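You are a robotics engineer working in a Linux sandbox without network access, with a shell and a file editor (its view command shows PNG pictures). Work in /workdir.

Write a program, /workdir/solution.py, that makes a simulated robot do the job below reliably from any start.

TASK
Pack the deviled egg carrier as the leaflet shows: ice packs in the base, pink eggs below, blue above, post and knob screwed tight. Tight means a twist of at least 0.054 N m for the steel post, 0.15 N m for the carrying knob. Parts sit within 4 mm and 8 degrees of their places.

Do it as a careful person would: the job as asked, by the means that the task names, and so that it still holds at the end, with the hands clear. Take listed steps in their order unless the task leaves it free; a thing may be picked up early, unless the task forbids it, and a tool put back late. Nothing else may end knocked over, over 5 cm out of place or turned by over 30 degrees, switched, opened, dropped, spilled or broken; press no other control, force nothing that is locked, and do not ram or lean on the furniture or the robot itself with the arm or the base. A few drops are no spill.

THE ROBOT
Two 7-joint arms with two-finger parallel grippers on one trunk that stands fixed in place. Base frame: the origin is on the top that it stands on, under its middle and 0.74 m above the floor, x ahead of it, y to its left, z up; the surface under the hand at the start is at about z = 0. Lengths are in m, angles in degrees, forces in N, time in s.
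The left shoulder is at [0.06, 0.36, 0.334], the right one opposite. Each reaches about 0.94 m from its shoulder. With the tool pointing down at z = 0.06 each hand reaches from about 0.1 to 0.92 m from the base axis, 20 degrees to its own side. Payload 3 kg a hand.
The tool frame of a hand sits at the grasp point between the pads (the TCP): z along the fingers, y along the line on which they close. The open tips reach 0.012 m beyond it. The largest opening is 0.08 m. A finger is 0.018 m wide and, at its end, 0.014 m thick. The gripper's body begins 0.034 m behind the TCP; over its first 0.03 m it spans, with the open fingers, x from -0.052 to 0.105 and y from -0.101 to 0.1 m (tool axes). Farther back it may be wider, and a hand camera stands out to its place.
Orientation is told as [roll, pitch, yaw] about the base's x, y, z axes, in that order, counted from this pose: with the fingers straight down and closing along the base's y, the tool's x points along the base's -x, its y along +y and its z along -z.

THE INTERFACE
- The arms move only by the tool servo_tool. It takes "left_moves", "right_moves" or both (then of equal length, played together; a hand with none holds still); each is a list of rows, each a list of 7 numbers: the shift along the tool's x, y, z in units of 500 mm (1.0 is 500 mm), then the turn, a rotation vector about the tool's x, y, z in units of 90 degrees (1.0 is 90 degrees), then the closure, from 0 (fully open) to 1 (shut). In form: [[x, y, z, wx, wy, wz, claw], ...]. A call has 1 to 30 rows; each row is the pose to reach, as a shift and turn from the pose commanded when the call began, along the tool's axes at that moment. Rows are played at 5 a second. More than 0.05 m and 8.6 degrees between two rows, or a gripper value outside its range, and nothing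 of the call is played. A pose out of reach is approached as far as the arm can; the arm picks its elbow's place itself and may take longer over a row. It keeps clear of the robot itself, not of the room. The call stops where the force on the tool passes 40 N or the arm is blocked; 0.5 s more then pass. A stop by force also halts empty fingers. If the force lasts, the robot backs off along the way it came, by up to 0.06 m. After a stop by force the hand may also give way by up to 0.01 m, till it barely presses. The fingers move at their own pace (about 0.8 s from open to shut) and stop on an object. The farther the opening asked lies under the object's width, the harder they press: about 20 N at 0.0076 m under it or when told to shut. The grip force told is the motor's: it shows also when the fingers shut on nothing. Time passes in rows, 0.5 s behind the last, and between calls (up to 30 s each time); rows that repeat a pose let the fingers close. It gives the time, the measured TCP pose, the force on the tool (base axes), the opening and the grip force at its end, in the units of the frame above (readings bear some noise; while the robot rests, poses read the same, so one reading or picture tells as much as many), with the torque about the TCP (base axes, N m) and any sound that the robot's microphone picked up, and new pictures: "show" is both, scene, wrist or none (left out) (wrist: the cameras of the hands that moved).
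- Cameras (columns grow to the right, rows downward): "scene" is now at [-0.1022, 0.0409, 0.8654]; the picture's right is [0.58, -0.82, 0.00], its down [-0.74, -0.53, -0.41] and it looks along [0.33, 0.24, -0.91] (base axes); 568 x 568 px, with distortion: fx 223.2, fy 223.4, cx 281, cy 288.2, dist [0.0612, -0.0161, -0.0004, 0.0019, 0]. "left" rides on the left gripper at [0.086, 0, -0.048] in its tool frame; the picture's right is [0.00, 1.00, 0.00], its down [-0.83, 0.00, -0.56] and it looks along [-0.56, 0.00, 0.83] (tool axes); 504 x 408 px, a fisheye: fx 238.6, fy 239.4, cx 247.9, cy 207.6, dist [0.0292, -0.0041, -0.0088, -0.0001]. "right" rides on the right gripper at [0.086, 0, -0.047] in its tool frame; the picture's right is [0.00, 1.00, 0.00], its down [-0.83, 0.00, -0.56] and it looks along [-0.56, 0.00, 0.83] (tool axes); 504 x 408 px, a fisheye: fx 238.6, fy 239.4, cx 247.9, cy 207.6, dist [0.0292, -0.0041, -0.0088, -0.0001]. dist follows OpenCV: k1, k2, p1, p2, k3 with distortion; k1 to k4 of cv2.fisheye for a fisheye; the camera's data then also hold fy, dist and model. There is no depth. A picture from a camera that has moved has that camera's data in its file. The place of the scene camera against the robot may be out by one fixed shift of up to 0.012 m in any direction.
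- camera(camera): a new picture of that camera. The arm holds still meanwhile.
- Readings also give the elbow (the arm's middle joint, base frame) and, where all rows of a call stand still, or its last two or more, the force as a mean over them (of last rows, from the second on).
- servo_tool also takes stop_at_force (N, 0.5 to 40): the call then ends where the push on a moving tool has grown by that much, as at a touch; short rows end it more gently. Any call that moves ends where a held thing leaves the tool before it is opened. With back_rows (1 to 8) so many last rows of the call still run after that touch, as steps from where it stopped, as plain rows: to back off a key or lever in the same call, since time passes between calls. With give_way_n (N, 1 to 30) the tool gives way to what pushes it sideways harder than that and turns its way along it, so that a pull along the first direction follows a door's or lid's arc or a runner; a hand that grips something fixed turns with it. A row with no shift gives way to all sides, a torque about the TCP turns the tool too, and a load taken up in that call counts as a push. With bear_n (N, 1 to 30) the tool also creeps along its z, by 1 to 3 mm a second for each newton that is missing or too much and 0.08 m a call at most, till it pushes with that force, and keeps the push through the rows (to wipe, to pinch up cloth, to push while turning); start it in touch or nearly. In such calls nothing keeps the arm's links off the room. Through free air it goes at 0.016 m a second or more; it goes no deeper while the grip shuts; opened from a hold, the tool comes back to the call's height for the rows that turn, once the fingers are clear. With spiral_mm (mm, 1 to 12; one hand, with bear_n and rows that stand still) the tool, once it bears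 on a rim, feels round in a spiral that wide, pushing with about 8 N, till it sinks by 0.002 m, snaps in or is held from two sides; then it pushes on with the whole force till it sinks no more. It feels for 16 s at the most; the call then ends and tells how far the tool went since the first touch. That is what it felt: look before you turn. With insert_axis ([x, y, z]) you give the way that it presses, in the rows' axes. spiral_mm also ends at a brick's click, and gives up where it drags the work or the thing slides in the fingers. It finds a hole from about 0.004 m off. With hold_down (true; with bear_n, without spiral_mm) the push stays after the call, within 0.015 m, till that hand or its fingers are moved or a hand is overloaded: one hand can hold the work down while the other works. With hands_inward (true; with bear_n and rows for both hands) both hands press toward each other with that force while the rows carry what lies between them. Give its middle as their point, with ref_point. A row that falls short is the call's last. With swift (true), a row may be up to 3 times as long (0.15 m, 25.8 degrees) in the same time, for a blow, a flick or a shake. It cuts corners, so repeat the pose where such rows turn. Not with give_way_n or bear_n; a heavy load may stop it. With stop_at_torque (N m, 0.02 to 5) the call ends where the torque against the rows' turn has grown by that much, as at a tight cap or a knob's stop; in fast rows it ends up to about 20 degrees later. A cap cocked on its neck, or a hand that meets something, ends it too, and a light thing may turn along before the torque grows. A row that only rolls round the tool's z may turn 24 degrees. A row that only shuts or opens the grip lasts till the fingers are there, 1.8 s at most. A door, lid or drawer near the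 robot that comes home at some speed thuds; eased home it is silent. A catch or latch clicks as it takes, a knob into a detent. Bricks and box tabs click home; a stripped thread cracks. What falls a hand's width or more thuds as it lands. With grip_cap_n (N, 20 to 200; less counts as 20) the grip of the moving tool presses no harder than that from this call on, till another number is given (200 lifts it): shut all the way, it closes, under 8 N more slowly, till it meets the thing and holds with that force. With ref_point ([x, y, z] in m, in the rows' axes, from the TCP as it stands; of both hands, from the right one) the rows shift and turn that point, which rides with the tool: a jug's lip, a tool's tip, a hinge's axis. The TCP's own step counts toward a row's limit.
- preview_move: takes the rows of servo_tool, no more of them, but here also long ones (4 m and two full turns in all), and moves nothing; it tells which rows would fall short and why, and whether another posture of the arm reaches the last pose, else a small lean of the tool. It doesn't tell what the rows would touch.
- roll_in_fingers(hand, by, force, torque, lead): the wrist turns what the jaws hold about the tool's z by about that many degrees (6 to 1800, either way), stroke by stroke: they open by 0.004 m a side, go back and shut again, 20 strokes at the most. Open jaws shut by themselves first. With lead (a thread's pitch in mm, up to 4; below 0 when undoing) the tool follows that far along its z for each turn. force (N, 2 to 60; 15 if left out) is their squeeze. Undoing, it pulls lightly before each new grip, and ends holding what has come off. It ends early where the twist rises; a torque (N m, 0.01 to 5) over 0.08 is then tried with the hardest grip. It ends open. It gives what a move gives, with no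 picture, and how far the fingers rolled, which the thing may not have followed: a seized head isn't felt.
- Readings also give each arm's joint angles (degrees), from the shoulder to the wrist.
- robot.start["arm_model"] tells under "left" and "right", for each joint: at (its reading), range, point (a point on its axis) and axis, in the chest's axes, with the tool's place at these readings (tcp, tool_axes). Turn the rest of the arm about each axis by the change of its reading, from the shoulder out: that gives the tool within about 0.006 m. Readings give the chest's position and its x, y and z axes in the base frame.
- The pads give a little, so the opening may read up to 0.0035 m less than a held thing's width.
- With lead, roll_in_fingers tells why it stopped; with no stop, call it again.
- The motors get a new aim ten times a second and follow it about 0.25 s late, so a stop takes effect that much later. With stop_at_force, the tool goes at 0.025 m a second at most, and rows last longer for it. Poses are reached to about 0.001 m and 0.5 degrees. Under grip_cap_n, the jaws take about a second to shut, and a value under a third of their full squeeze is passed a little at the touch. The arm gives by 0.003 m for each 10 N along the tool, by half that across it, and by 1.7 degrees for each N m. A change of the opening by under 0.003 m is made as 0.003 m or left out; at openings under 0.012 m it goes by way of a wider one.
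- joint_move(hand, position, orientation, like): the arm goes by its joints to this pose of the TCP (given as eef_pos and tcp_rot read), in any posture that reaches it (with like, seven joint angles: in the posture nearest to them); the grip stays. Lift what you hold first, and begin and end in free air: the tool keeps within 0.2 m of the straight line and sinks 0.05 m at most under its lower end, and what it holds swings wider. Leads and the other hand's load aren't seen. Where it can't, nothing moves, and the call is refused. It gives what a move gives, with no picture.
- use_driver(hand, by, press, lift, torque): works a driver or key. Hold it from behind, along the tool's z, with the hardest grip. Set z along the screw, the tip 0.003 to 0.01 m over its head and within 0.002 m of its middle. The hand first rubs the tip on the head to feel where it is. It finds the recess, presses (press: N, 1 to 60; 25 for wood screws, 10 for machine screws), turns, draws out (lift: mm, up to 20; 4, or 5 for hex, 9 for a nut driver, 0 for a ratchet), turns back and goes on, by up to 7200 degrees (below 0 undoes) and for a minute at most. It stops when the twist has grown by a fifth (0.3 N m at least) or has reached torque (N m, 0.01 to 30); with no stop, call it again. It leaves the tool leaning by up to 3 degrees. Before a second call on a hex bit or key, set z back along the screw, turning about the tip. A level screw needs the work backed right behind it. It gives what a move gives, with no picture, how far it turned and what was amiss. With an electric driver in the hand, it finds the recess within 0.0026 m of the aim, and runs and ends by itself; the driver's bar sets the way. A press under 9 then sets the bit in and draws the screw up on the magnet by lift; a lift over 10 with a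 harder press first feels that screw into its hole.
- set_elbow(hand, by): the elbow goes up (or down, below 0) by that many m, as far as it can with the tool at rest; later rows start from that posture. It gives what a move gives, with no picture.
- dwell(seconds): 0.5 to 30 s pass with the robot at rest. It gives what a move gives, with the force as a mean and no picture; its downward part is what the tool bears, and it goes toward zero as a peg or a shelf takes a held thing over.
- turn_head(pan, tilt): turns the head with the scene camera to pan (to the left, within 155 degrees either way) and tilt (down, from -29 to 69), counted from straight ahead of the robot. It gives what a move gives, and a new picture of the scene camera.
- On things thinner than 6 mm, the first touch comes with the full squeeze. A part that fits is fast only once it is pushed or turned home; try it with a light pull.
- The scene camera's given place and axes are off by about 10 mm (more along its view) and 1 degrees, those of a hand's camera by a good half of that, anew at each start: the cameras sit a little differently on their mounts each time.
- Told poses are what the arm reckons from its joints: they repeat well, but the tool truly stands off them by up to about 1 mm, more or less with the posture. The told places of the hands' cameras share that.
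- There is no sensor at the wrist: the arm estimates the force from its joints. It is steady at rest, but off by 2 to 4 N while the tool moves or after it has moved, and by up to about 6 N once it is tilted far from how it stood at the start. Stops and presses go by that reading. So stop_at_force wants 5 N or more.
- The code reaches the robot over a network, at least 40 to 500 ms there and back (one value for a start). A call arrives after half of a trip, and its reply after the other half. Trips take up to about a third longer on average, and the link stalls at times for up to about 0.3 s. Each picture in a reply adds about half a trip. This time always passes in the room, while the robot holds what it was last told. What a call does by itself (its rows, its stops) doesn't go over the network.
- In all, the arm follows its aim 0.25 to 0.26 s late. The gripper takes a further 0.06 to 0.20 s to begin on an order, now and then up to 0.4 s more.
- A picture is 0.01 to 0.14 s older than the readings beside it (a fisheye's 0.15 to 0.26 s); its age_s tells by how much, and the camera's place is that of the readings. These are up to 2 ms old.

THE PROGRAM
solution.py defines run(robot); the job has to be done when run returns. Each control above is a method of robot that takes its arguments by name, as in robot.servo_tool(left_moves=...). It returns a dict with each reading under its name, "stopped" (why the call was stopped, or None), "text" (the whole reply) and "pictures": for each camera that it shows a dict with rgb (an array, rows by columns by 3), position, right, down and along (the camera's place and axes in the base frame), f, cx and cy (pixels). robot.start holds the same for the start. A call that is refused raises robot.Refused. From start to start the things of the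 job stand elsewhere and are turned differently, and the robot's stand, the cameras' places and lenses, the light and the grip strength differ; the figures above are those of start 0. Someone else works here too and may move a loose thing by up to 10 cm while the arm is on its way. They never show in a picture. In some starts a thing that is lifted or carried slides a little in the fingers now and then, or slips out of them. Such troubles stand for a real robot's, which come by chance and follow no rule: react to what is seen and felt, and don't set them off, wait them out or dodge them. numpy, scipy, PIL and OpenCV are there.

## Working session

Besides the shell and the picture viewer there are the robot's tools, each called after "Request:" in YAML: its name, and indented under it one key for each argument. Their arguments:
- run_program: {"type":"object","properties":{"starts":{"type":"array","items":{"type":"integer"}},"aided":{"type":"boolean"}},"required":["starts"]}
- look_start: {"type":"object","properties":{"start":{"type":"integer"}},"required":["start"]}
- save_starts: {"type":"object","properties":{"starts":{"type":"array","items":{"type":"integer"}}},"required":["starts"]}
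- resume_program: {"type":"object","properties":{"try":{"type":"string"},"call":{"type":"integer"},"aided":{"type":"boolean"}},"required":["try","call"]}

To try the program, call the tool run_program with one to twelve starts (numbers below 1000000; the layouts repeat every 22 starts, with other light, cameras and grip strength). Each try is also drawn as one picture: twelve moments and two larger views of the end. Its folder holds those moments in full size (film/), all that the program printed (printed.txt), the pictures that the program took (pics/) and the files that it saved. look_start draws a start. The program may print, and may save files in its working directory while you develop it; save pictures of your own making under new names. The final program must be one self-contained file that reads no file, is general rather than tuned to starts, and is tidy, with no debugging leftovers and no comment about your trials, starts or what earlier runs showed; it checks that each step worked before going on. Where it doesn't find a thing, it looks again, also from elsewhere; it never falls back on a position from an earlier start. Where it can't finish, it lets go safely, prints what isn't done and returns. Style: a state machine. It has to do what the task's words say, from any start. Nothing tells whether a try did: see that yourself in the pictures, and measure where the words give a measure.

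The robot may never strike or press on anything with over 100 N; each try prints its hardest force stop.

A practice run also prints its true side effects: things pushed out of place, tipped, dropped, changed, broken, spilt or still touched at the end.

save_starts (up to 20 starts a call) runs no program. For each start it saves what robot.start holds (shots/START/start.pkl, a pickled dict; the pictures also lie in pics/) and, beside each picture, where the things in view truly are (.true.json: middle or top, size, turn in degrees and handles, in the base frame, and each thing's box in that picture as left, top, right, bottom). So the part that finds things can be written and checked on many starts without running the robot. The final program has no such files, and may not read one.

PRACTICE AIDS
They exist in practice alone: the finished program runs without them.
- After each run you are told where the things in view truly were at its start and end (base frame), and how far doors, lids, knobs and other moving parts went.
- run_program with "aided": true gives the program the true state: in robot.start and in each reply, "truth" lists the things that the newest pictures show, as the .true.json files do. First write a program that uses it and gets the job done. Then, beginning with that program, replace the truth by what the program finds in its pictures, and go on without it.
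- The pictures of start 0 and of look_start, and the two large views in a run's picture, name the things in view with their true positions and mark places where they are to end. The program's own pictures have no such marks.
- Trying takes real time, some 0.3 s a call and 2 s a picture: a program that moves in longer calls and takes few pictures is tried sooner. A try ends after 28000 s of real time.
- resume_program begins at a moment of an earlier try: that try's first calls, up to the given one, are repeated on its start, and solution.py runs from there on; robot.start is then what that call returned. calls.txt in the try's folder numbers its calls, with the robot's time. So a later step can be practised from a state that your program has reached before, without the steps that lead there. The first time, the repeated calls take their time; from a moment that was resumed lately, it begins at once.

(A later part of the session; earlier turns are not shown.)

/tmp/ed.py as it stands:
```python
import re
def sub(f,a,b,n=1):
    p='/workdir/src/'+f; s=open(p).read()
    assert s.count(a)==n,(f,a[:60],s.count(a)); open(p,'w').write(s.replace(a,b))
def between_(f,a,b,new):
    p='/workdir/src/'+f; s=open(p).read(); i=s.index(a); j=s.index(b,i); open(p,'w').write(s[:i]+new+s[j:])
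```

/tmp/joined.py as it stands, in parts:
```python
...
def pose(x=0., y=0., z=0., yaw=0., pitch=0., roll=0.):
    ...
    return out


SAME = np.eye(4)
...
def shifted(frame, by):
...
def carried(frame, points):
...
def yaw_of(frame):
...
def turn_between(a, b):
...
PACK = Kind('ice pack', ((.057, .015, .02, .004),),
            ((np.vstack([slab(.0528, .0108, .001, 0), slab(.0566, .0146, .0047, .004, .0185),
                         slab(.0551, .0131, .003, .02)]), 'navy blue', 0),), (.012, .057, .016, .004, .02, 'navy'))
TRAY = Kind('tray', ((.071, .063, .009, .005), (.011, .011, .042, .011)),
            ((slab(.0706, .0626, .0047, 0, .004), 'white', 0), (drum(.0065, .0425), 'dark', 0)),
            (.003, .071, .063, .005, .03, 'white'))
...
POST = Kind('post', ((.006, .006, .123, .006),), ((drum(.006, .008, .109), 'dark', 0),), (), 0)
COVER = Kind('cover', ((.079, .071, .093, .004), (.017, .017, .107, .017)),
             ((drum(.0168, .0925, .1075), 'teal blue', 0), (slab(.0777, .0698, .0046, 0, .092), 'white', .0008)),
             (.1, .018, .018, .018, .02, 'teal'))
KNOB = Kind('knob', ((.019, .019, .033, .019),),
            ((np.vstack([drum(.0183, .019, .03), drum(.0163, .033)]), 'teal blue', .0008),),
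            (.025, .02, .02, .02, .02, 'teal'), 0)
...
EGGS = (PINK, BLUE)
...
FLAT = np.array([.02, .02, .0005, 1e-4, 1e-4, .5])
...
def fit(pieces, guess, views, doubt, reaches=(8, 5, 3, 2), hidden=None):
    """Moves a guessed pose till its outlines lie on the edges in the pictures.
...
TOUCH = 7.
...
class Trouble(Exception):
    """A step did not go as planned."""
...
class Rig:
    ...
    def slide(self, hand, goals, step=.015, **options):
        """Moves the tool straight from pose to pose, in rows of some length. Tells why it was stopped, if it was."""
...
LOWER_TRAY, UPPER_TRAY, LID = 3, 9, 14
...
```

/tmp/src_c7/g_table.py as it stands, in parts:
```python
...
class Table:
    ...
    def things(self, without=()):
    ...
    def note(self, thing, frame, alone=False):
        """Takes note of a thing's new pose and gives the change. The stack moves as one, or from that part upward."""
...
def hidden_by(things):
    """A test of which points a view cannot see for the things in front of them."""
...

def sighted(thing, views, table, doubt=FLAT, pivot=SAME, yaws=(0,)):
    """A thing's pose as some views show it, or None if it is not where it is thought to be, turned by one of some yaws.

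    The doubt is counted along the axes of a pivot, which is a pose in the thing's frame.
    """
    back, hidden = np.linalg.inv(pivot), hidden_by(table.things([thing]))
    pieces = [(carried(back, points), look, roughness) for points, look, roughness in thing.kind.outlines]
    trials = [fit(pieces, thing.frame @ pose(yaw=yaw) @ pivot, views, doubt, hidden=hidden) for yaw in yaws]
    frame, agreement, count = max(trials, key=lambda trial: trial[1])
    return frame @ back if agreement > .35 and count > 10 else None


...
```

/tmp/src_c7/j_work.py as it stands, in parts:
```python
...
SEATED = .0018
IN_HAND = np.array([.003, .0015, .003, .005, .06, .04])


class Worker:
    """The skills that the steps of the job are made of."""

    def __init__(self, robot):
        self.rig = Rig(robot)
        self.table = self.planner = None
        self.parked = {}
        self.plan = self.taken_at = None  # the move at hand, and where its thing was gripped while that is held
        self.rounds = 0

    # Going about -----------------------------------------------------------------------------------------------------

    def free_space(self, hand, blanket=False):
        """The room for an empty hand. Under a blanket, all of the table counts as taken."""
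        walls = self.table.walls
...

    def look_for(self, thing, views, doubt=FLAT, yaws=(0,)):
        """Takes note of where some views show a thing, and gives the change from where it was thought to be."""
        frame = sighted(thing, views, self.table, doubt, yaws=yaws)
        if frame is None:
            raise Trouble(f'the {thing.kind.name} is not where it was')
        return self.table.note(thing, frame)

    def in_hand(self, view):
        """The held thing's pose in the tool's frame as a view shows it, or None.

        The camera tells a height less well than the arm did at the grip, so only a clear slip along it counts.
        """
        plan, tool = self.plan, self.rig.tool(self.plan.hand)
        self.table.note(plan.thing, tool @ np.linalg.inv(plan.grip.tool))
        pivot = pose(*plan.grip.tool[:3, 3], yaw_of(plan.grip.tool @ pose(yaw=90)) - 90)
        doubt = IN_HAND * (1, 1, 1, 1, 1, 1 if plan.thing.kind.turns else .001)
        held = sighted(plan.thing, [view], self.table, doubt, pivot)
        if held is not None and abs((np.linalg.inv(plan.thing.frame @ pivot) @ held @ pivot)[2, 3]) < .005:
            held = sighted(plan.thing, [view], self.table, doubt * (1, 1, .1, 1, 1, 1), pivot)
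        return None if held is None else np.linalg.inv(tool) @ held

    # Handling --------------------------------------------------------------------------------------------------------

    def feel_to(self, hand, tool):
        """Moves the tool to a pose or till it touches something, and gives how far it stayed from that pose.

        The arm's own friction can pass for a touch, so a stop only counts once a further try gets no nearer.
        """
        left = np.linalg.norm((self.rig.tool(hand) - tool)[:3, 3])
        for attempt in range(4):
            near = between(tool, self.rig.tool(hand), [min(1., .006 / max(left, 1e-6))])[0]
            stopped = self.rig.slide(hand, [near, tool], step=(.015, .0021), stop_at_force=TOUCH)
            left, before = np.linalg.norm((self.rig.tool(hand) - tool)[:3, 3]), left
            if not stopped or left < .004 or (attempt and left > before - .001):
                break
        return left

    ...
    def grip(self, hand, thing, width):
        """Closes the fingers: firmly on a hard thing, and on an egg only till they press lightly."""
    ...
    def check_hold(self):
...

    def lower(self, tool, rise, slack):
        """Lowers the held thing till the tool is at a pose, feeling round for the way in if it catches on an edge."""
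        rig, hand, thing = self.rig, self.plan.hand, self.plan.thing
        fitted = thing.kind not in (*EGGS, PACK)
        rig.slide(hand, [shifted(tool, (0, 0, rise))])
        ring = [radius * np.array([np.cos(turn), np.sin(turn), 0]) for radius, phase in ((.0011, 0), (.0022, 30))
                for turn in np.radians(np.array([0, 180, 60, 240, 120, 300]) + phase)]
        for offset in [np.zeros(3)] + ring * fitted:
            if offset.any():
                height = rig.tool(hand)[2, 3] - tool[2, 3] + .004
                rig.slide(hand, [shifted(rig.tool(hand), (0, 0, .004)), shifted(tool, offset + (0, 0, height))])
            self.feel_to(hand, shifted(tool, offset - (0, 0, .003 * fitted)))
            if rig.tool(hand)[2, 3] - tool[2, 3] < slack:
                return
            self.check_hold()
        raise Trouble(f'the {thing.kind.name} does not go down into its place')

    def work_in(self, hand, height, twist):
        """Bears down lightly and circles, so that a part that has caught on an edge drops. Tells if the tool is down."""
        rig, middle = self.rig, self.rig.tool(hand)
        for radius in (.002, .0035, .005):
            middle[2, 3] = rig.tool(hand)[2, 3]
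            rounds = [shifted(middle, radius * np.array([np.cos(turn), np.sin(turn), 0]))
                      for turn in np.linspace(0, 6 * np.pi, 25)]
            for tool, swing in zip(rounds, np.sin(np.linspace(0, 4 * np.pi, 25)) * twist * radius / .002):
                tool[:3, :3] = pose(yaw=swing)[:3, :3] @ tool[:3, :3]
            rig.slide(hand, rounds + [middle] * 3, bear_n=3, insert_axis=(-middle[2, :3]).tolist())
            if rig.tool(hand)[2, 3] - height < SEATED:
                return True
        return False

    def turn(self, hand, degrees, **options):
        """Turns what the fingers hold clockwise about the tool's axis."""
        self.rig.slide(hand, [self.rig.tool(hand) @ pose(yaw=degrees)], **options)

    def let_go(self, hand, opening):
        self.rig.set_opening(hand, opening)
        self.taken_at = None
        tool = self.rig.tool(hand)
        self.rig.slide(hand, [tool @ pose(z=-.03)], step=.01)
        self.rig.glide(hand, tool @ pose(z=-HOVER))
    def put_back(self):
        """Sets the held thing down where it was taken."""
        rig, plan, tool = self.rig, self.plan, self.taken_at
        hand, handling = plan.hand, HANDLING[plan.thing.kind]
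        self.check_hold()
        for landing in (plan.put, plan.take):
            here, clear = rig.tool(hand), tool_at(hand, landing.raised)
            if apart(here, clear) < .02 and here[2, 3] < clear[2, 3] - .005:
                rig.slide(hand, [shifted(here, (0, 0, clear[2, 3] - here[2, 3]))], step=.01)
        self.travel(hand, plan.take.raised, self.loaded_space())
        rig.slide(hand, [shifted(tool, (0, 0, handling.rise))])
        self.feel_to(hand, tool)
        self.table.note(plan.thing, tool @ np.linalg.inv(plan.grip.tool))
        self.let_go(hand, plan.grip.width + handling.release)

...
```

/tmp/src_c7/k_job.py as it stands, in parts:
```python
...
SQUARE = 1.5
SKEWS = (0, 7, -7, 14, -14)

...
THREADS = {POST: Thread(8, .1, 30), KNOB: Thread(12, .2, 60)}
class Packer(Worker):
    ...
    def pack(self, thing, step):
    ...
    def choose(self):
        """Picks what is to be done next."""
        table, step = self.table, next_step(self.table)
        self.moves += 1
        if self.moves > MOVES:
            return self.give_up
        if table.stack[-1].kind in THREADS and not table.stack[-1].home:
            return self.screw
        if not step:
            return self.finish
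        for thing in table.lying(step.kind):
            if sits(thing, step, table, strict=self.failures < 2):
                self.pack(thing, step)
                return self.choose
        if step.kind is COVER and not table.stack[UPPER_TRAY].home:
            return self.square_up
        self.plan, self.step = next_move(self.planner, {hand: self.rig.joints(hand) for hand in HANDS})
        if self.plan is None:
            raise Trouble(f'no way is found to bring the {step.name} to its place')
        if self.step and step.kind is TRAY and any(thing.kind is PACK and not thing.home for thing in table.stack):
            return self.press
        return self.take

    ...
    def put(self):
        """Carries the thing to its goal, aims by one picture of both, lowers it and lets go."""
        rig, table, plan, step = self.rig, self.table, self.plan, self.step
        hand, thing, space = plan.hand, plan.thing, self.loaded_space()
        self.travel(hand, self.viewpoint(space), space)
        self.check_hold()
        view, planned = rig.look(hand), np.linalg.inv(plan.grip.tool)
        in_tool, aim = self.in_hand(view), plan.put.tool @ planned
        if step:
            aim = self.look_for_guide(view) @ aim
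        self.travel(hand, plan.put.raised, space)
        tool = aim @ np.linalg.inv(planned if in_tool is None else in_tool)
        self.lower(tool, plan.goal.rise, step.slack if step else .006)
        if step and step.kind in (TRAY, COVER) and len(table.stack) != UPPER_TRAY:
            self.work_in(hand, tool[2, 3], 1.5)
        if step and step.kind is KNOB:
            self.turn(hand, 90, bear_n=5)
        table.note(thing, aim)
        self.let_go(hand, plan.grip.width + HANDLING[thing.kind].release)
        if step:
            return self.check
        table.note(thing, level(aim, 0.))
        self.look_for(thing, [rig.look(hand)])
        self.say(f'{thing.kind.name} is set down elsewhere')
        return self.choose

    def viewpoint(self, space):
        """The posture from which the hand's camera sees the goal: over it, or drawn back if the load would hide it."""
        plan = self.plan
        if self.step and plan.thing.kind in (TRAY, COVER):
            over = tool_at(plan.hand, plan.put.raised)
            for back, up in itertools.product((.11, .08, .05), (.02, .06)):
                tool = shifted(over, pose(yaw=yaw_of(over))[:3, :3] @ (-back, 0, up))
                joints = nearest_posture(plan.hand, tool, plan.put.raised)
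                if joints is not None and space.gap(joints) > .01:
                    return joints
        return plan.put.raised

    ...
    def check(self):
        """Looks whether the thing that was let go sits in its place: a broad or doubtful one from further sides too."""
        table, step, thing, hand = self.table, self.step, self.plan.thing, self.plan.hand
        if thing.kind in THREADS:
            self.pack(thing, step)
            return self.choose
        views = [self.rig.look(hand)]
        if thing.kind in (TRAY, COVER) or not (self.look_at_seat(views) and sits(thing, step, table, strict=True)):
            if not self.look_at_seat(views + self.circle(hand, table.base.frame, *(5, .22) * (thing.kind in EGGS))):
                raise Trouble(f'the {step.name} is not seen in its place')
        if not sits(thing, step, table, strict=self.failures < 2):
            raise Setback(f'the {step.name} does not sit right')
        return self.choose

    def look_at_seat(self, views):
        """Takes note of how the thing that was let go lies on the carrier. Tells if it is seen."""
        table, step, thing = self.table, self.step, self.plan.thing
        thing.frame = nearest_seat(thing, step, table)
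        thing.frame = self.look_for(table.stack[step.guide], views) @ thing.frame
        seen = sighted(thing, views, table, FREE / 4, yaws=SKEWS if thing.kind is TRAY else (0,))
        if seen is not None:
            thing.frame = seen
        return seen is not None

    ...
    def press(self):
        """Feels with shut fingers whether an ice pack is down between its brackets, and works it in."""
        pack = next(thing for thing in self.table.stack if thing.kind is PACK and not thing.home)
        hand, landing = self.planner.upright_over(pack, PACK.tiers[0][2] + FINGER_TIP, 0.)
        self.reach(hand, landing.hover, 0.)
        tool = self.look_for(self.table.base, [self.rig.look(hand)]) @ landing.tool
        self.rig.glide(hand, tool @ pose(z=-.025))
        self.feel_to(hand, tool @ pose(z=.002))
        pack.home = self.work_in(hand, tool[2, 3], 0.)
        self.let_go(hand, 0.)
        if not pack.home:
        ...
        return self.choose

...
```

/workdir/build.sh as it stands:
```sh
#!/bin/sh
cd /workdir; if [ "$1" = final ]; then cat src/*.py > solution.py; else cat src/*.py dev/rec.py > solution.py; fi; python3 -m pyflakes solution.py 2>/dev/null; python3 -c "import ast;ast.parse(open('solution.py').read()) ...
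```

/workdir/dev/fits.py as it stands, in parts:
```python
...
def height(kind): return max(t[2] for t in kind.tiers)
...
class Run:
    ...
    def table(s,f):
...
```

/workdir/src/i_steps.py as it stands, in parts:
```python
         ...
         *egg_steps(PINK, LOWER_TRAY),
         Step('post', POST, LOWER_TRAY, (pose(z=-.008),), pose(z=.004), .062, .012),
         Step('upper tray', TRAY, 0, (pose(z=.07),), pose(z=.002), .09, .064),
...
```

View /workdir/v/a.png

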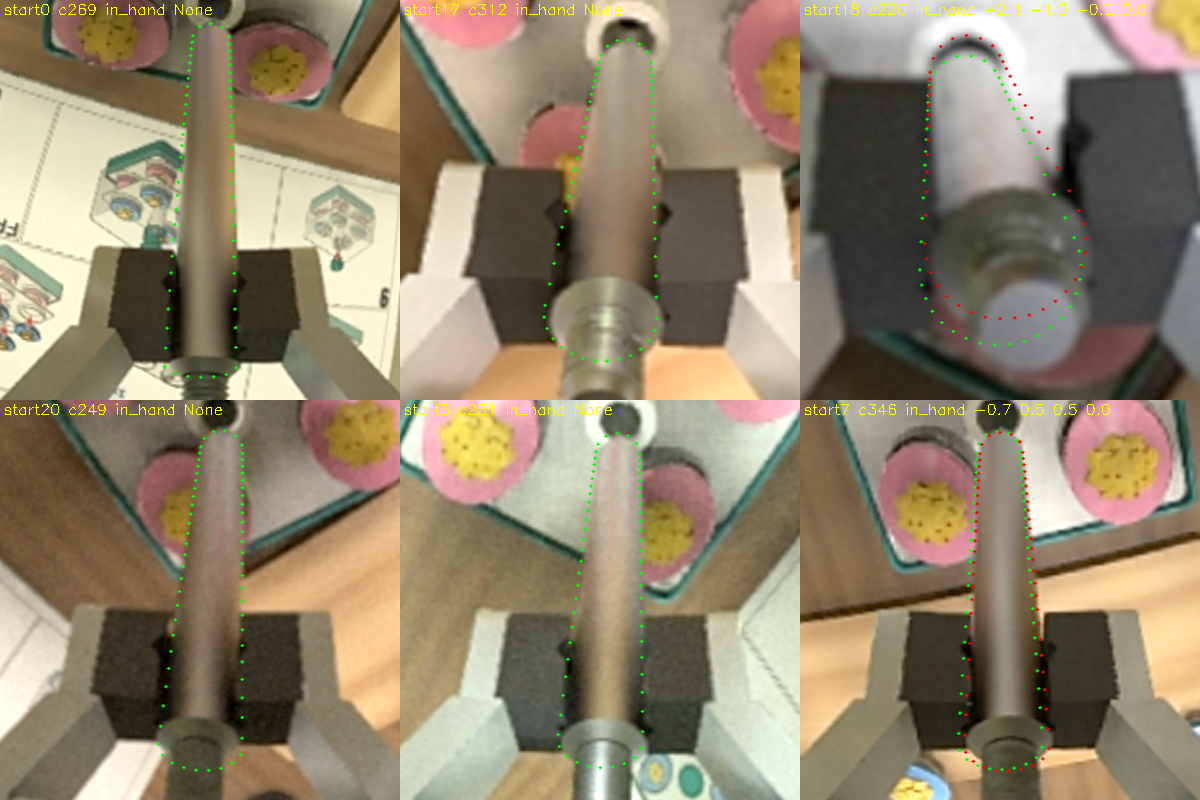

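```bash
cd /workdir; export OMP_NUM_THREADS=1; cat > /tmp/e2.py <<'E'
exec(open('/tmp/ed.py').read())
between_('g_table.py','def sighted(','    frame, agreement, count = max(','''def sighted(thing, views, table, doubt=FLAT, pivot=SAME, turns=(SAME,)):
    """A thing's pose as some views show it, or None if it is not where it is thought to be, turned in one of some ways.

    The doubt and the turns are counted along the axes of a pivot, which is a pose in the thing's frame.
    """
    back, hidden = np.linalg.inv(pivot), hidden_by(table.things([thing]))
    pieces = [(carried(back, points), look, roughness) for points, look, roughness in thing.kind.outlines]
    trials = [fit(pieces, thing.frame @ pivot @ turn, views, doubt, hidden=hidden) for turn in turns]
''')
sub('j_work.py','def look_for(self, thing, views, doubt=FLAT, yaws=(0,)):','def look_for(self, thing, views, doubt=FLAT, turns=(SAME,)):')
sub('j_work.py','doubt, yaws=yaws)','doubt, turns=turns)')
sub('k_job.py','SKEWS = (0, 7, -7, 14, -14)','SKEWS = [pose(yaw=yaw) for yaw in (0, 7, -7, 14, -14)]')
sub('k_job.py','yaws=SKEWS if thing.kind is TRAY else (0,))','turns=SKEWS if thing.kind is TRAY else [SAME])')
s=open('/workdir/src/k_job.py').read().replace('yaws=SKEWS','turns=SKEWS'); open('/workdir/src/k_job.py','w').write(s)
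between_('j_work.py','    def in_hand(','    # Handling','''    def in_hand(self, view):
        """The held thing's pose in the tool's frame, or None if a view does not show it there.

        The grip tells that pose better than the camera does, least of all a height, so only a clear slip counts.
        """
        plan, tool, kind = self.plan, self.rig.tool(self.plan.hand), self.plan.thing.kind
        gripped = tool @ np.linalg.inv(plan.grip.tool)
        self.table.note(plan.thing, gripped)
        pivot = pose(*plan.grip.tool[:3, 3], yaw_of(plan.grip.tool @ pose(yaw=90)) - 90)
        doubt = IN_HAND * (1, 1, 1, 1, 1, 1 if kind.turns else .001)
        turns = TIPS if kind in (TRAY, COVER) else [SAME]
        held = sighted(plan.thing, [view], self.table, doubt, pivot, turns)
        if held is not None and abs((np.linalg.inv(gripped @ pivot) @ held @ pivot)[2, 3]) < .005:
            held = sighted(plan.thing, [view], self.table, doubt * (1, 1, .1, 1, 1, 1), pivot, turns)
        if held is None:
            return None
        slipped = np.linalg.norm(((held - gripped) @ pivot)[:3, 3]) > .003 or turn_between(held, gripped) > 3.2
        return np.linalg.inv(tool) @ (held if slipped and kind is not POST else gripped)

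''')
sub('j_work.py','''IN_HAND = np.array([.003, .0015, .003, .005, .06, .04])
''','''IN_HAND = np.array([.003, .0015, .003, .005, .06, .04])
TIPS = [pose(pitch=pitch) for pitch in (0, 4, -4)]
ROUND_ABOUT = [radius * np.array([np.cos(turn), np.sin(turn), 0]) for radius, phase in ((.0011, 0), (.0022, 30))
               for turn in np.radians(np.array([0, 180, 60, 240, 120, 300]) + phase)]


@dataclass(frozen=True)
class Sway:
    """How a part that has caught on an edge is moved about till it drops."""
    sizes: tuple   # along its length, across it, and turned
    cycles: tuple  # how often each of these goes to and fro in one round
    force: float


SWAYS = {PACK: Sway((.0022, .0012, 0), (1, 4, 0), 7), TRAY: Sway((.002, .002, 1.5), (3, 4, 2), 3),
         COVER: Sway((.0004, .0004, 2.5), (4, 5, 1), 3)}
''')
sub('j_work.py','if not stopped or left < .004 or','if not stopped or left < .002 or')
between_('j_work.py','    def lower(','    def turn(','''    def lower(self, tool, rise, slack):
        """Lowers the held thing till the tool is at a pose.

        A close-fitting thing that catches is tried round about, and then as if it had tipped in the fingers.
        """
        rig, hand, thing = self.rig, self.plan.hand, self.plan.thing
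        fitted = thing.kind not in (*EGGS, PACK)
        for tip in TIPS if fitted else [SAME]:
            here = rig.tool(hand)
            rig.slide(hand, [shifted(here, (0, 0, max(tool[2, 3] + rise - here[2, 3], 0))), shifted(tool @ tip, (0, 0, rise))])
            for offset in [np.zeros(3)] + ROUND_ABOUT * fitted:
                if offset.any():
                    above = shifted(rig.tool(hand), (0, 0, .004))
                    rig.slide(hand, [above, shifted(tool @ tip, offset + (0, 0, above[2, 3] - tool[2, 3]))])
                self.feel_to(hand, shifted(tool @ tip, offset - (0, 0, .003 * fitted)))
                if rig.tool(hand)[2, 3] - tool[2, 3] < slack:
                    return
                self.check_hold()
        raise Trouble(f'the {thing.kind.name} does not go down into its place')

    def slot_in(self, tool, frame, rise, slack):
        """Lowers an ice pack to a pose between its tight brackets, which then settle its place.

        Its long end goes down first and is pushed against its bracket; then the pack is levelled and its lower edge
        pushed against the inner brackets. The light base gives way to what is too much.
        """
        length = frame[:3, 0] * -np.sign(self.plan.grip.tool[0, 3])
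        inward = np.append(frame[:2, 2], 0) / np.hypot(*frame[:2, 2])
        end = frame[:3, 3] + PACK.tiers[0][0] * length
        dip = np.eye(4)
        dip[:3, :3] = Rotation.from_rotvec(np.cross((0, 0, 1), length) * np.radians(4)).as_matrix()
        dipped = shifted(dip @ shifted(tool, -end), end + (0, 0, .0012))
        self.lower(shifted(dipped, -.003 * length), rise, slack)
        way = [shifted(dipped, .0035 * length), shifted(tool, .0028 * length + (0, 0, .0008)),
               shifted(tool, .0028 * length + .0038 * inward + (0, 0, .0008))]
        self.rig.slide(self.plan.hand, [stop for stop in way for _ in range(3)], step=.002, stop_at_force=2 * TOUCH)

    def work_in(self, hand, kind, frame, height):
        """Bears down on a part at a pose and sways it ever more, till it drops. Tells if the tool came down to a height."""
        rig, middle, sway = self.rig, self.rig.tool(hand), SWAYS[kind]
        phases = np.linspace(0, 2 * np.pi, 28)[1:, None] * sway.cycles
        for scale in (1, 2, 3.2):
            middle[2, 3] = rig.tool(hand)[2, 3]
            pivot = pose(*middle[:3, 3], yaw_of(frame))
            way = [pivot @ pose(x, y, 0, yaw) @ np.linalg.inv(pivot) @ middle
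                   for x, y, yaw in scale * np.sin(phases) * sway.sizes]
            rig.slide(hand, way + [middle] * 2, bear_n=sway.force, insert_axis=(-middle[2, :3]).tolist())
            if rig.tool(hand)[2, 3] - height < SEATED:
                return True
        return False

''')
sub('j_work.py','''        rig.slide(hand, [shifted(tool, (0, 0, handling.rise))])
        self.feel_to(hand, tool)
''','''        self.lower(tool, handling.rise, .008)
''')
between_('k_job.py','        self.lower(tool, plan.goal.rise','        table.note(thing, aim)','''        if not step:
            self.lower(tool, plan.goal.rise, .006)
        elif step.kind is PACK:
            self.slot_in(tool, aim, step.rise, step.slack)
        else:
            self.lower(tool, step.rise, step.slack)
            self.settle(tool, aim)
''')
sub('k_job.py','''    def viewpoint(self, space):''','''    def settle(self, tool, frame):
        """Brings a lowered part to rest on its seat before it is let go."""
        hand, kind = self.plan.hand, self.step.kind
        if len(self.table.stack) == LOWER_TRAY:
            self.work_in(hand, TRAY, frame, tool[2, 3])
        elif kind is COVER and self.rig.tool(hand)[2, 3] - tool[2, 3] > SEATED:
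            if not self.work_in(hand, COVER, frame, tool[2, 3] + .002):
                raise Trouble('the cover stays on the rim of the base')
        elif kind is KNOB:
            self.turn(hand, 90, bear_n=5)

    def viewpoint(self, space):''')
sub('k_job.py','''        pack.home = self.work_in(hand, tool[2, 3], 0.)
''','''        down = self.rig.tool(hand)[2, 3] - tool[2, 3] < SEATED / 2
        pack.home = down or self.work_in(hand, PACK, pack.frame, tool[2, 3])
''')
sub('k_job.py','''        if thing.kind in THREADS:
            self.pack(thing, step)''','''        if thing.kind in (POST, COVER, KNOB):
            self.pack(thing, step)''')
sub('k_job.py','''        if thing.kind in (TRAY, COVER) or not (''','''        if thing.kind is TRAY or not (''')
E
python3 /tmp/e2.py; ./build.sh; grep -n "yaws" dev/*.py | grep -v "^dev/yaws" | cut -c1-120; for s in 0 3 7 17 18 20; do n=$(grep "PLAN.*post" runs/042_start$s/notes.txt | head -1 | awk '{print $1}'); python3 dev/calls.py 042_start$s $n $((n+24)) | grep -B1 -m1 "w29 " | cut -c1-120 | head -1; done; cat dev/qlib.py | head -30
```

```text
2295 solution.py
dev/p14.py:6:        g.go(h,[.298,.153,.2],down(100));yaws(robot.camera(camera='right')); yaws(robot.camera(camera='scen
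dev/p14.py:15:            print(l[h+'_tcp_rot'][2],l[h+'_eef_pos'][2],round(np.mean(m),3)); yaws(robot.camera(camera='ri
dev/p15.py:14:        print(l[h+'_tcp_rot'][2],l[h+'_eef_pos'][2],l[h+'_ft_force'][2],round(np.mean(m),3)); yaws(robot.c
dev/plib.py:88:def yaws(r): print('   yaws',[(t['name'][-4:],t['yaw'],t['foot_top_z'][0]) for t in r['truth'] if any(k i
dev/q8.py:3:    def yaws():
dev/q8.py:5:    print(yaws())
dev/q8.py:11:        rig.set_opening(h,.033); m.append(rig.twist(h)); y=yaws()
dev/q8.py:18:        r=rig.call('roll_in_fingers',hand=h,by=180,force=15,torque=tq,lead=.01); print(tq,r['stopped'],[x f
272 468 servo l 4r [0, 1, 6] w0 stop7.0 p [411.3, 449.6, 123.5] [-0.1, 0.3, 21.1] F [-3.4, -0.7, -1.0] w11.4 g19.8 stopp
233 381 servo l 7r [-17, 0, 63] w0 stop7.0 p [411.2, 448.9, 123.4] [-0.1, 15.0, -60.9] F [-2.2, 3.8, -0.1] w11.5 g35.1 s
314 533 servo r 7r [-33, 1, 57] w0 stop7.0 p [250.1, 96.9, 122.4] [0.2, 30.1, 60.5] F [2.1, -2.0, 2.5] w11.5 g33.1 stopp
223 375 servo r 4r [-4, 0, 4] w0 stop7.0 p [358.7, 149.5, 123.5] [-0.2, 44.5, 31.2] F [-1.1, -1.1, 3.2] w11.4 g41.9  
251 456 servo l 7r [-17, 0, 63] w0 stop7.0 p [357.5, 558.6, 123.0] [-0.2, 14.8, 53.0] F [0.7, -1.2, -0.2] w11.6 g39.8 st


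def st(rig,h,tag=''):
    s=rig.state; print(tag,round(s['time']),np.round(np.array(s[h+'_eef_pos'])*1000,1).tolist(),'F',s[h+'_ft_force'],f"w{s[h+'_gripper_width']*1000:.1f} g{s[h+'_grip_force']}",(s['stopped'] or '')[:60])
def truths(rig,h,*names):
    T=rig.call('camera',camera=h)['truth']; return [t for t in T if any(n in t['name'] for n in names)]
def tp(t): return pose(*t['centre'][:2],t['foot_top_z'][0],t['yaw'])
def rel(rig,h,name):
    T=truths(rig,h,'base',name); b=[t for t in T if 'base' in t['name']][0]; B=tp(b)
    L=[t for t in T if name in t['name'] and np.hypot(*(np.array(t['centre'])-b['centre'])[:2])<.08]
    print('  base',b['centre'][:2],b['yaw'],[(((np.linalg.inv(B)@np.r_[t['centre'],1])[:3]*1000).round(0).tolist(),wrapped(t['yaw']-b['yaw'],180),t['tilt']) for t in L]); return B,L
```

```bash
cd /workdir; export OMP_NUM_THREADS=1; sed -i 's/pose(z=.004), .062, .012),/pose(z=.004), .062, .005),/' src/i_steps.py; python3 dev/resume.py 042_start7 938
```

```text
try 042_start7 call 481 time 938.4 stack 14
```

Request:
resume_program:
  try: "042_start7"
  call: 481
  aided: true

```text
start 7: the program ran to its end; ended at 1273 s after 92 calls; force stops 0; side effects: none; picture: runs/043_start7/film.png
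truly, at the start (base frame, m): carrier base middle [0.297, 0.145, 0.017], turned -90.0 degrees; ice pack middle [0.136, 0.121, 0.01], turned 32.0 degrees; ice pack middle [0.475, 0.148, 0.01], turned -88.0 degrees; egg tray middle [0.27, -0.036, 0.021], turned -86.0 degrees; pink deviled egg middle [0.411, 0.097, 0.016], turned 150.0 degrees; pink deviled egg middle [0.418, 0.242, 0.019], turned 6.0 degrees; pink deviled egg middle [0.311, 0.497, 0.016], turned -133.0 degrees; pink deviled egg middle [0.423, 0.519, 0.016], turned -119.0 degrees; egg tray middle [0.434, -0.041, 0.021], turned -83.0 degrees; blue deviled egg middle [0.153, 0.248, 0.016], turned 28.0 degrees; blue deviled egg middle [0.293, 0.307, 0.026], turned -98.0 degrees; blue deviled egg middle [0.414, 0.383, 0.026], turned 115.0 degrees; blue deviled egg middle [0.235, 0.401, 0.026], turned -61.0 degrees; clear cover middle [0.403, -0.255, 0.054], turned -176.0 degrees; steel post middle [0.263, -0.17, 0.066], turned -89.0 degrees; carrying knob middle [0.154, -0.162, 0.017], turned 121.0 degrees
truly, at the end (base frame, m): carrier base middle [0.297, 0.143, 0.017], turned -93.0 degrees; egg tray middle [0.297, 0.142, 0.091], turned -93.0 degrees; pink deviled egg middle [0.331, 0.101, 0.046], turned -93.0 degrees; pink deviled egg middle [0.258, 0.105, 0.046], turned 88.0 degrees; egg tray middle [0.297, 0.142, 0.049], turned -93.0 degrees; blue deviled egg middle [0.263, 0.184, 0.088], turned 84.0 degrees; blue deviled egg middle [0.258, 0.106, 0.088], turned 87.0 degrees; blue deviled egg middle [0.335, 0.18, 0.088], turned 87.0 degrees; blue deviled egg middle [0.331, 0.101, 0.088], turned -94.0 degrees; clear cover middle [0.296, 0.143, 0.077], turned -93.0 degrees; steel post middle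 [0.297, 0.143, 0.082], turned -63.0 degrees; carrying knob middle [0.297, 0.143, 0.147], turned -36.0 degrees
 1273 s  the carrier is packed
calls 93 real 686 cpu 10
```

```bash
cd /workdir; export OMP_NUM_THREADS=1; cat runs/043_start7/notes.txt | cut -c1-130; tail -5 runs/043_start7/printed.txt | cut -c1-300; python3 dev/calls.py 043_start7 8 92 | grep -v "joint\| cam" | cut -c1-175 | sed 's/stopped in row/stop/; s/inse\[[^]]*\]//'; python3 dev/stats.py '043_*' | cut -c1-150
```

```text
   3   942 s  PLAN right cover at [ 0.402 -0.256 -0.   ] lean 0 width 0.031 cost 0.4 
  21   979 s  cover is in place
  21   979 s  PLAN left knob at [ 0.153 -0.163 -0.   ] lean 12 width 0.037 cost 0.9 to [ 0.205 -0.03 ]
  40  1014 s  knob is set down elsewhere
  40  1014 s  PLAN left knob at [ 0.205 -0.03  -0.   ] lean 0 width 0.037 cost 0.6 
  57  1044 s  knob is in place
  82  1254 s  knob is tight
  92  1273 s  the carrier is packed
 1273 s  the carrier is packed
calls 93 real 686 cpu 10
8 954 servo r 5r [0, 0, 35] w51 stop7.0 p [402.3, -255.0, 106.7] [-0.1, 0.0, -17.8] F [-1.3, 0.5, -1.1] w51.4 g0.0  
9 955 servo r 1r [0, 0, 0] w0  p [402.3, -255.0, 106.8] [-0.1, 0.0, -17.8] F [-3.2, -0.2, 2.6] w31.3 g31.8  
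10 957 servo r 5r [0, 0, -40] w0  p [402.7, -255.5, 146.8] [-0.1, 0.0, -17.8] F [-1.4, -2.1, -4.8] w31.3 g32.5  
15 965 servo r 2r [0, 0, 1] w0  p [295.1, 141.9, 264.5] [0.0, 0.2, 64.8] F [0.4, 0.4, -3.0] w31.3 g32.2  
16 972 servo r 12r [0, 0, 137] w0 stop7.0 p [295.3, 142.1, 140.5] [-0.1, -0.3, 64.8] F [-1.4, 0.1, -3.1] w31.3 g32.1 stop 10 (right hand): the force on the tool chan
17 973 servo r 4r [1, 0, 13] w0 stop7.0 p [295.0, 142.1, 130.9] [-0.3, -0.5, 64.6] F [2.6, -0.5, -3.1] w31.3 g31.9 stop 4 (right hand): the force on the tool changed
18 975 servo r 3r [1, 0, 4] w0 stop7.0 p [294.9, 141.9, 130.8] [-0.2, -0.2, 64.6] F [2.9, 0.1, -3.0] w31.3 g31.9 stop 3 (right hand): the force on the tool changed b
19 976 servo r 1r [0, 0, 0] w47  p [294.2, 141.7, 130.7] [0.2, 0.1, 64.1] F [-0.5, -0.4, -1.8] w47.3 g0.0  
20 978 servo r 3r [0, 0, -30] w47  p [294.1, 141.4, 160.7] [0.2, 0.1, 64.1] F [-0.1, -2.4, -2.2] w47.3 g0.1  
24 989 servo l 1r [0, 0, 0] w55  p [419.8, 330.2, 600.2] [-0.1, 0.1, 0.0] F [-0.2, 1.1, -0.4] w55.0 g0.0  
29 997 servo l 5r [0, 0, 35] w55 stop7.0 p [153.5, -161.4, 24.3] [-0.1, 12.0, 13.8] F [0.1, 0.6, 1.3] w55.0 g0.0  
30 999 servo l 1r [0, 0, 0] w0  p [153.5, -161.4, 24.4] [-0.1, 12.0, 13.8] F [0.1, 0.5, 1.6] w36.7 g32.1  
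31 1001 servo l 4r [8, 0, -39] w0  p [153.8, -161.1, 64.3] [0.3, 11.9, 13.9] F [1.1, -0.2, -0.4] w36.7 g32.2  
34 1006 servo l 2r [0, 0, 0] w0  p [204.6, -29.8, 65.2] [-0.3, 11.9, -75.1] F [0.9, 0.9, 0.4] w36.7 g32.5  
35 1008 servo l 6r [-9, 1, 42] w0 stop7.0 p [204.9, -29.8, 24.4] [0.2, 12.0, -74.9] F [-0.2, 1.6, 0.6] w36.7 g31.8 stop 6 (left hand): the force on the tool changed 
36 1010 servo l 3r [-1, 0, 2] w0 stop7.0 p [205.0, -30.8, 24.3] [0.0, 11.9, -75.4] F [-0.9, 0.0, 5.5] w36.7 g32.1  
37 1012 servo l 1r [0, 0, 0] w51  p [205.0, -31.0, 24.2] [0.1, 12.0, -75.5] F [-0.3, 0.7, -0.5] w50.8 g0.1  
38 1013 servo l 4r [0, 0, -30] w51  p [206.7, -35.6, 51.6] [0.1, 12.0, -75.5] F [1.3, 0.8, -0.7] w50.8 g0.1  
41 1018 servo l 1r [0, 0, 0] w55  p [208.6, -46.3, 97.3] [0.1, 12.0, -75.5] F [0.5, 0.1, -1.5] w54.8 g0.1  
45 1024 servo l 5r [0, 0, 35] w55 stop7.0 p [204.7, -30.7, 24.6] [-0.1, 0.1, -78.8] F [0.1, 1.5, 0.1] w54.8 g0.0  
46 1025 servo l 1r [0, 0, 0] w0  p [204.6, -30.6, 24.6] [-0.1, 0.1, -78.8] F [0.1, 1.4, 0.0] w37.0 g32.1  
47 1027 servo l 5r [0, 0, -40] w0  p [204.5, -29.4, 64.9] [-0.1, 0.1, -78.8] F [1.0, 0.7, -0.8] w37.0 g32.4  
51 1032 servo l 2r [0, 1, 0] w0  p [294.6, 142.2, 198.7] [-0.3, -0.2, -48.0] F [-0.5, 0.4, -0.6] w37.0 g31.5  
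52 1035 servo l 6r [0, 1, 38] w0 stop7.0 p [295.9, 143.6, 163.2] [0.2, 0.1, -48.0] F [-1.5, 1.8, 0.7] w37.0 g31.8 stop 6 (left hand): the force on the tool changed b
53 1037 servo l 3r [0, -1, 2] w0 stop7.0 p [295.9, 143.6, 163.2] [0.2, 0.1, -48.0] F [-0.9, 2.5, 1.0] w37.0 g31.7 stop 3 (left hand): the force on the tool changed b
54 1040 servo l 13r [0, 0, 0] w0 bear5 p [297.1, 143.3, 162.7] [0.1, 0.1, -138.0] F [2.4, 5.2, 5.4] w37.0 g31.7  
55 1042 servo l 1r [0, 0, 0] w51  p [297.1, 143.3, 162.6] [0.1, 0.1, -138.0] F [-0.5, 1.7, 0.0] w50.8 g0.0  
56 1043 servo l 3r [0, 0, -30] w51  p [295.4, 143.5, 191.2] [0.1, 0.1, -138.0] F [0.5, 1.4, -1.7] w50.8 g0.1  
59 1050 servo r 1r [0, 0, 0] w55  p [419.5, -499.8, 600.3] [0.2, -0.1, 0.1] F [1.1, -1.3, -2.6] w54.4 g0.1  
64 1058 servo r 5r [0, 0, 35] w55 stop7.0 p [295.6, 141.3, 159.6] [-0.1, 0.0, 101.9] F [0.2, -1.4, -1.2] w54.4 g0.0  
65 1061 servo r 1r [0, 0, 0] w0  p [296.2, 141.4, 159.6] [0.0, -0.2, 101.8] F [3.8, -0.6, -1.1] w37.0 g32.1  
66 1113 roll_ r  p [296.3, 142.6, 157.2] [0.3, -0.3, 101.4] F [0.0, -0.5, -2.7] w57.1 g0.0  ['fingers rolled: 720.0', 'strokes: 6']
67 1115 servo r 1r [0, 0, 0] w55  p [296.3, 142.6, 157.2] [0.3, -0.3, 101.4] F [0.0, -0.6, -2.7] w54.2 g0.1  
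69 1171 roll_ r  p [296.6, 142.3, 154.1] [-0.4, 0.1, 102.0] F [0.6, 0.2, -1.1] w57.1 g0.0  ['fingers rolled: 720.0', 'strokes: 6']
70 1173 servo r 1r [0, 0, 0] w55  p [296.6, 142.3, 154.1] [-0.4, 0.1, 102.0] F [0.5, 0.2, -1.3] w54.2 g0.0  
72 1226 roll_ r  p [296.7, 142.8, 151.4] [-0.3, -0.2, 34.6] F [-0.8, -2.2, -0.5] w56.9 g0.0 the twist at the wrist rose to the torque asked for ['fingers rolled: 636.0', 'stro
73 1228 servo r 1r [0, 0, 0] w55  p [296.7, 142.8, 151.4] [-0.3, -0.2, 34.6] F [-0.8, -2.3, -0.5] w54.0 g0.1  
75 1243 roll_ r  p [296.3, 143.3, 151.2] [-0.1, 0.0, 97.9] F [-2.1, -2.3, -1.5] w56.9 g0.1 the twist at the wrist rose to the torque asked for ['fingers rolled: 2.0', 'strokes
76 1244 servo r 1r [0, 0, 0] w55  p [296.3, 143.3, 151.2] [-0.1, 0.0, 97.9] F [-2.1, -2.1, -1.5] w54.0 g0.1  
78 1247 servo r 1r [0, 0, 0] w0  p [296.3, 143.2, 151.1] [-0.1, 0.0, 101.6] F [-0.6, -0.6, -1.0] w36.7 g32.1  
79 1250 servo r 9r [0, 0, 0] w0 bear8 p [297.3, 143.4, 151.1] [-0.2, -0.3, 43.0] F [-0.2, -3.8, 5.0] w36.7 g31.4  
80 1251 servo r 1r [0, 0, 0] w55  p [297.4, 143.4, 151.1] [-0.2, -0.3, 42.9] F [-1.7, -1.0, -3.0] w54.6 g0.0  
81 1253 servo r 4r [0, 0, -30] w55  p [296.1, 143.0, 176.1] [0.0, 0.1, 41.8] F [0.0, 0.0, -4.9] w54.6 g0.0  
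84 1256 servo r 1r [0, 0, 0] w70  p [297.1, 143.7, 225.9] [-0.3, -0.2, 42.9] F [-2.2, 1.7, -2.1] w69.7 g0.1  
finish       base *16 n  1/  1 mean  -1.3  -0.9  -0.3   0.7 sd   0.0   0.0   0.0   0.0 max   1.3   0.9   0.3   0.7 | guess rms   1.5   2.0   0.4   0.2
finish       knob * 0 n  1/  1 mean  -1.6  -1.4  -0.0   0.0 sd   0.0   0.0   0.0   0.0 max   1.6   1.4   0.0   0.0 | guess rms   1.3   0.9   0.2   0.0
in_hand      cover  0 n  2/  2 mean   0.3   0.3   0.3  -1.3 sd   0.0   0.0   0.1   0.0 max   0.3   0.4   0.4   1.3 | guess rms   0.6   0.4   0.5   0.1
in_hand      knob   0 n  4/  4 mean   1.9  -0.2  -0.4   0.0 sd   0.4   0.1   0.5   0.0 max   2.6   0.3   1.1   0.0 | guess rms   1.2   0.5   0.5   0.0
look_for_gui base  14 n  0/  1 | guess rms   1.6   2.3   0.1   1.0
look_for_gui cover  0 n  1/  1 mean   0.0   0.8   0.3   0.1 sd   0.0   0.0   0.0   0.0 max   0.0   0.8   0.3   0.1 | guess rms   1.6   1.3   0.4   0.0
put          knob   0 n  1/  1 mean   0.6   0.1  -0.5   0.0 sd   0.0   0.0   0.0   0.0 max   0.6   0.1   0.5   0.0 | guess rms   1.0   0.0   0.5   0.0
screw        cover  0 n  2/  2 mean   1.6   0.3   0.2  -0.2 sd   0.2   0.8   0.0   0.0 max   1.9   1.0   0.2   0.2 | guess rms   1.3   0.7   0.2   0.1
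take         cover  0 n  1/  1 mean   0.8   0.4  -0.8   0.4 sd   0.0   0.0   0.0   0.0 max   0.8   0.4   0.8   0.4 | guess rms   0.6   0.5   0.7   0.2
take         knob   0 n  2/  2 mean   0.7  -0.3  -0.5   0.0 sd   0.3   0.4   0.0   0.0 max   1.0   0.7   0.5   0.0 | guess rms   0.6   0.4   0.5   0.0
```

View /workdir/runs/043_start7/film.png

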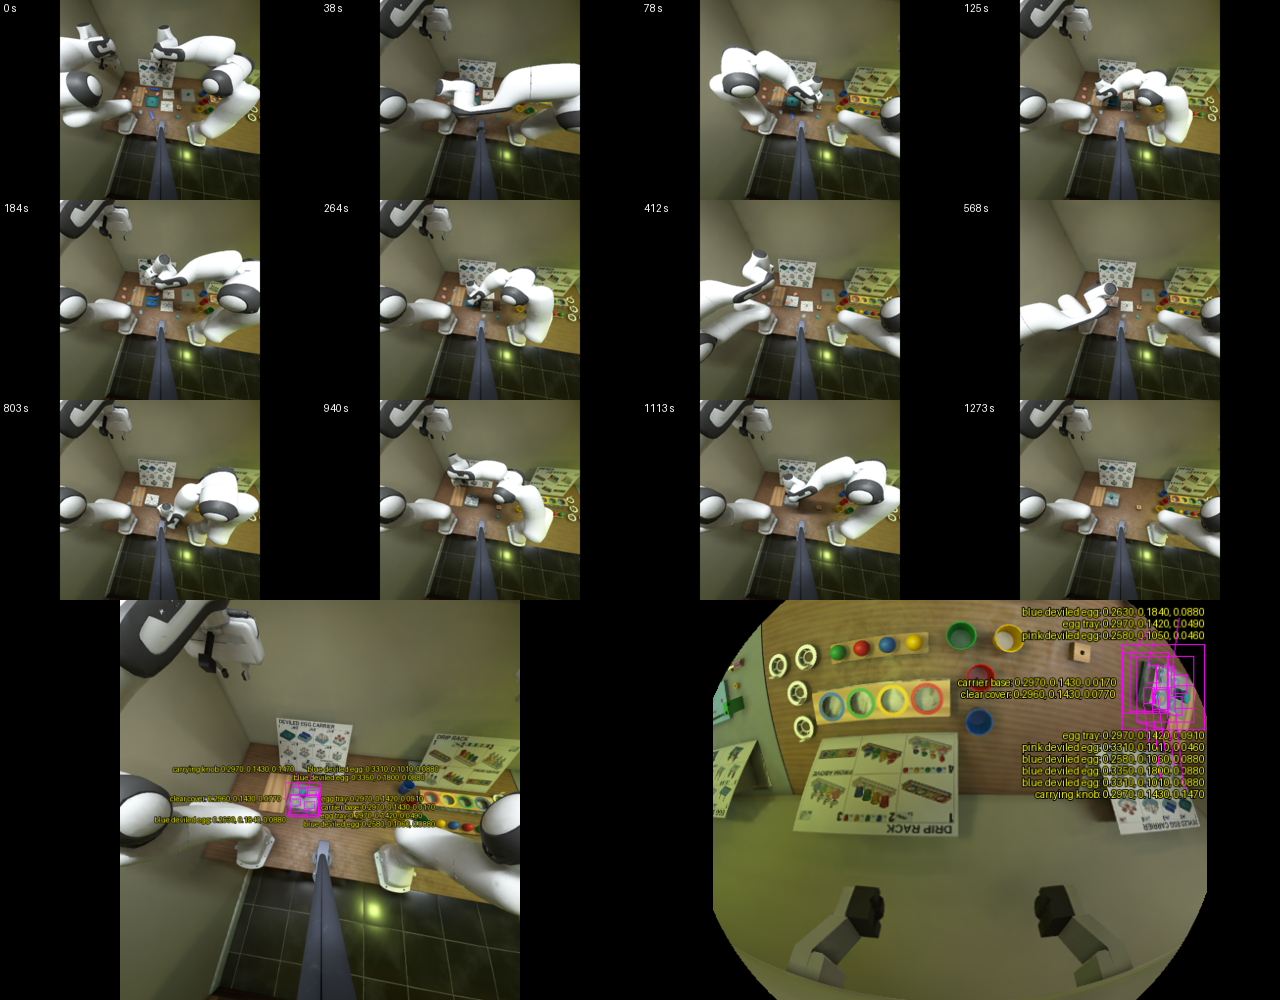

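```bash
cd /workdir && ./build.sh && wc -l src/*.py solution.py && ls runs | tail -20 && cat build.sh
```

```text
2295 solution.py
   209 src/a_arm.py
   162 src/b_room.py
   136 src/c_view.py
    65 src/d_parts.py
   241 src/e_find.py
   136 src/f_rig.py
   143 src/g_table.py
   328 src/h_plan.py
   140 src/i_steps.py
   289 src/j_work.py
   365 src/k_job.py
  2295 solution.py
  4509 total
033_start2
034_start2
035_start2
036_start18
037_start18
038_start2
039_start18
040_start0
041_start2
042_start0
042_start1
042_start13
042_start17
042_start18
042_start2
042_start20
042_start3
042_start7
042_start8
043_start7
#!/bin/sh
cd /workdir; if [ "$1" = final ]; then cat src/*.py > solution.py; else cat src/*.py dev/rec.py > solution.py; fi; python3 -m pyflakes solution.py 2>/dev/null; python3 -c "import ast;ast.parse(open('solution.py').read())"; wc -l solution.py
```

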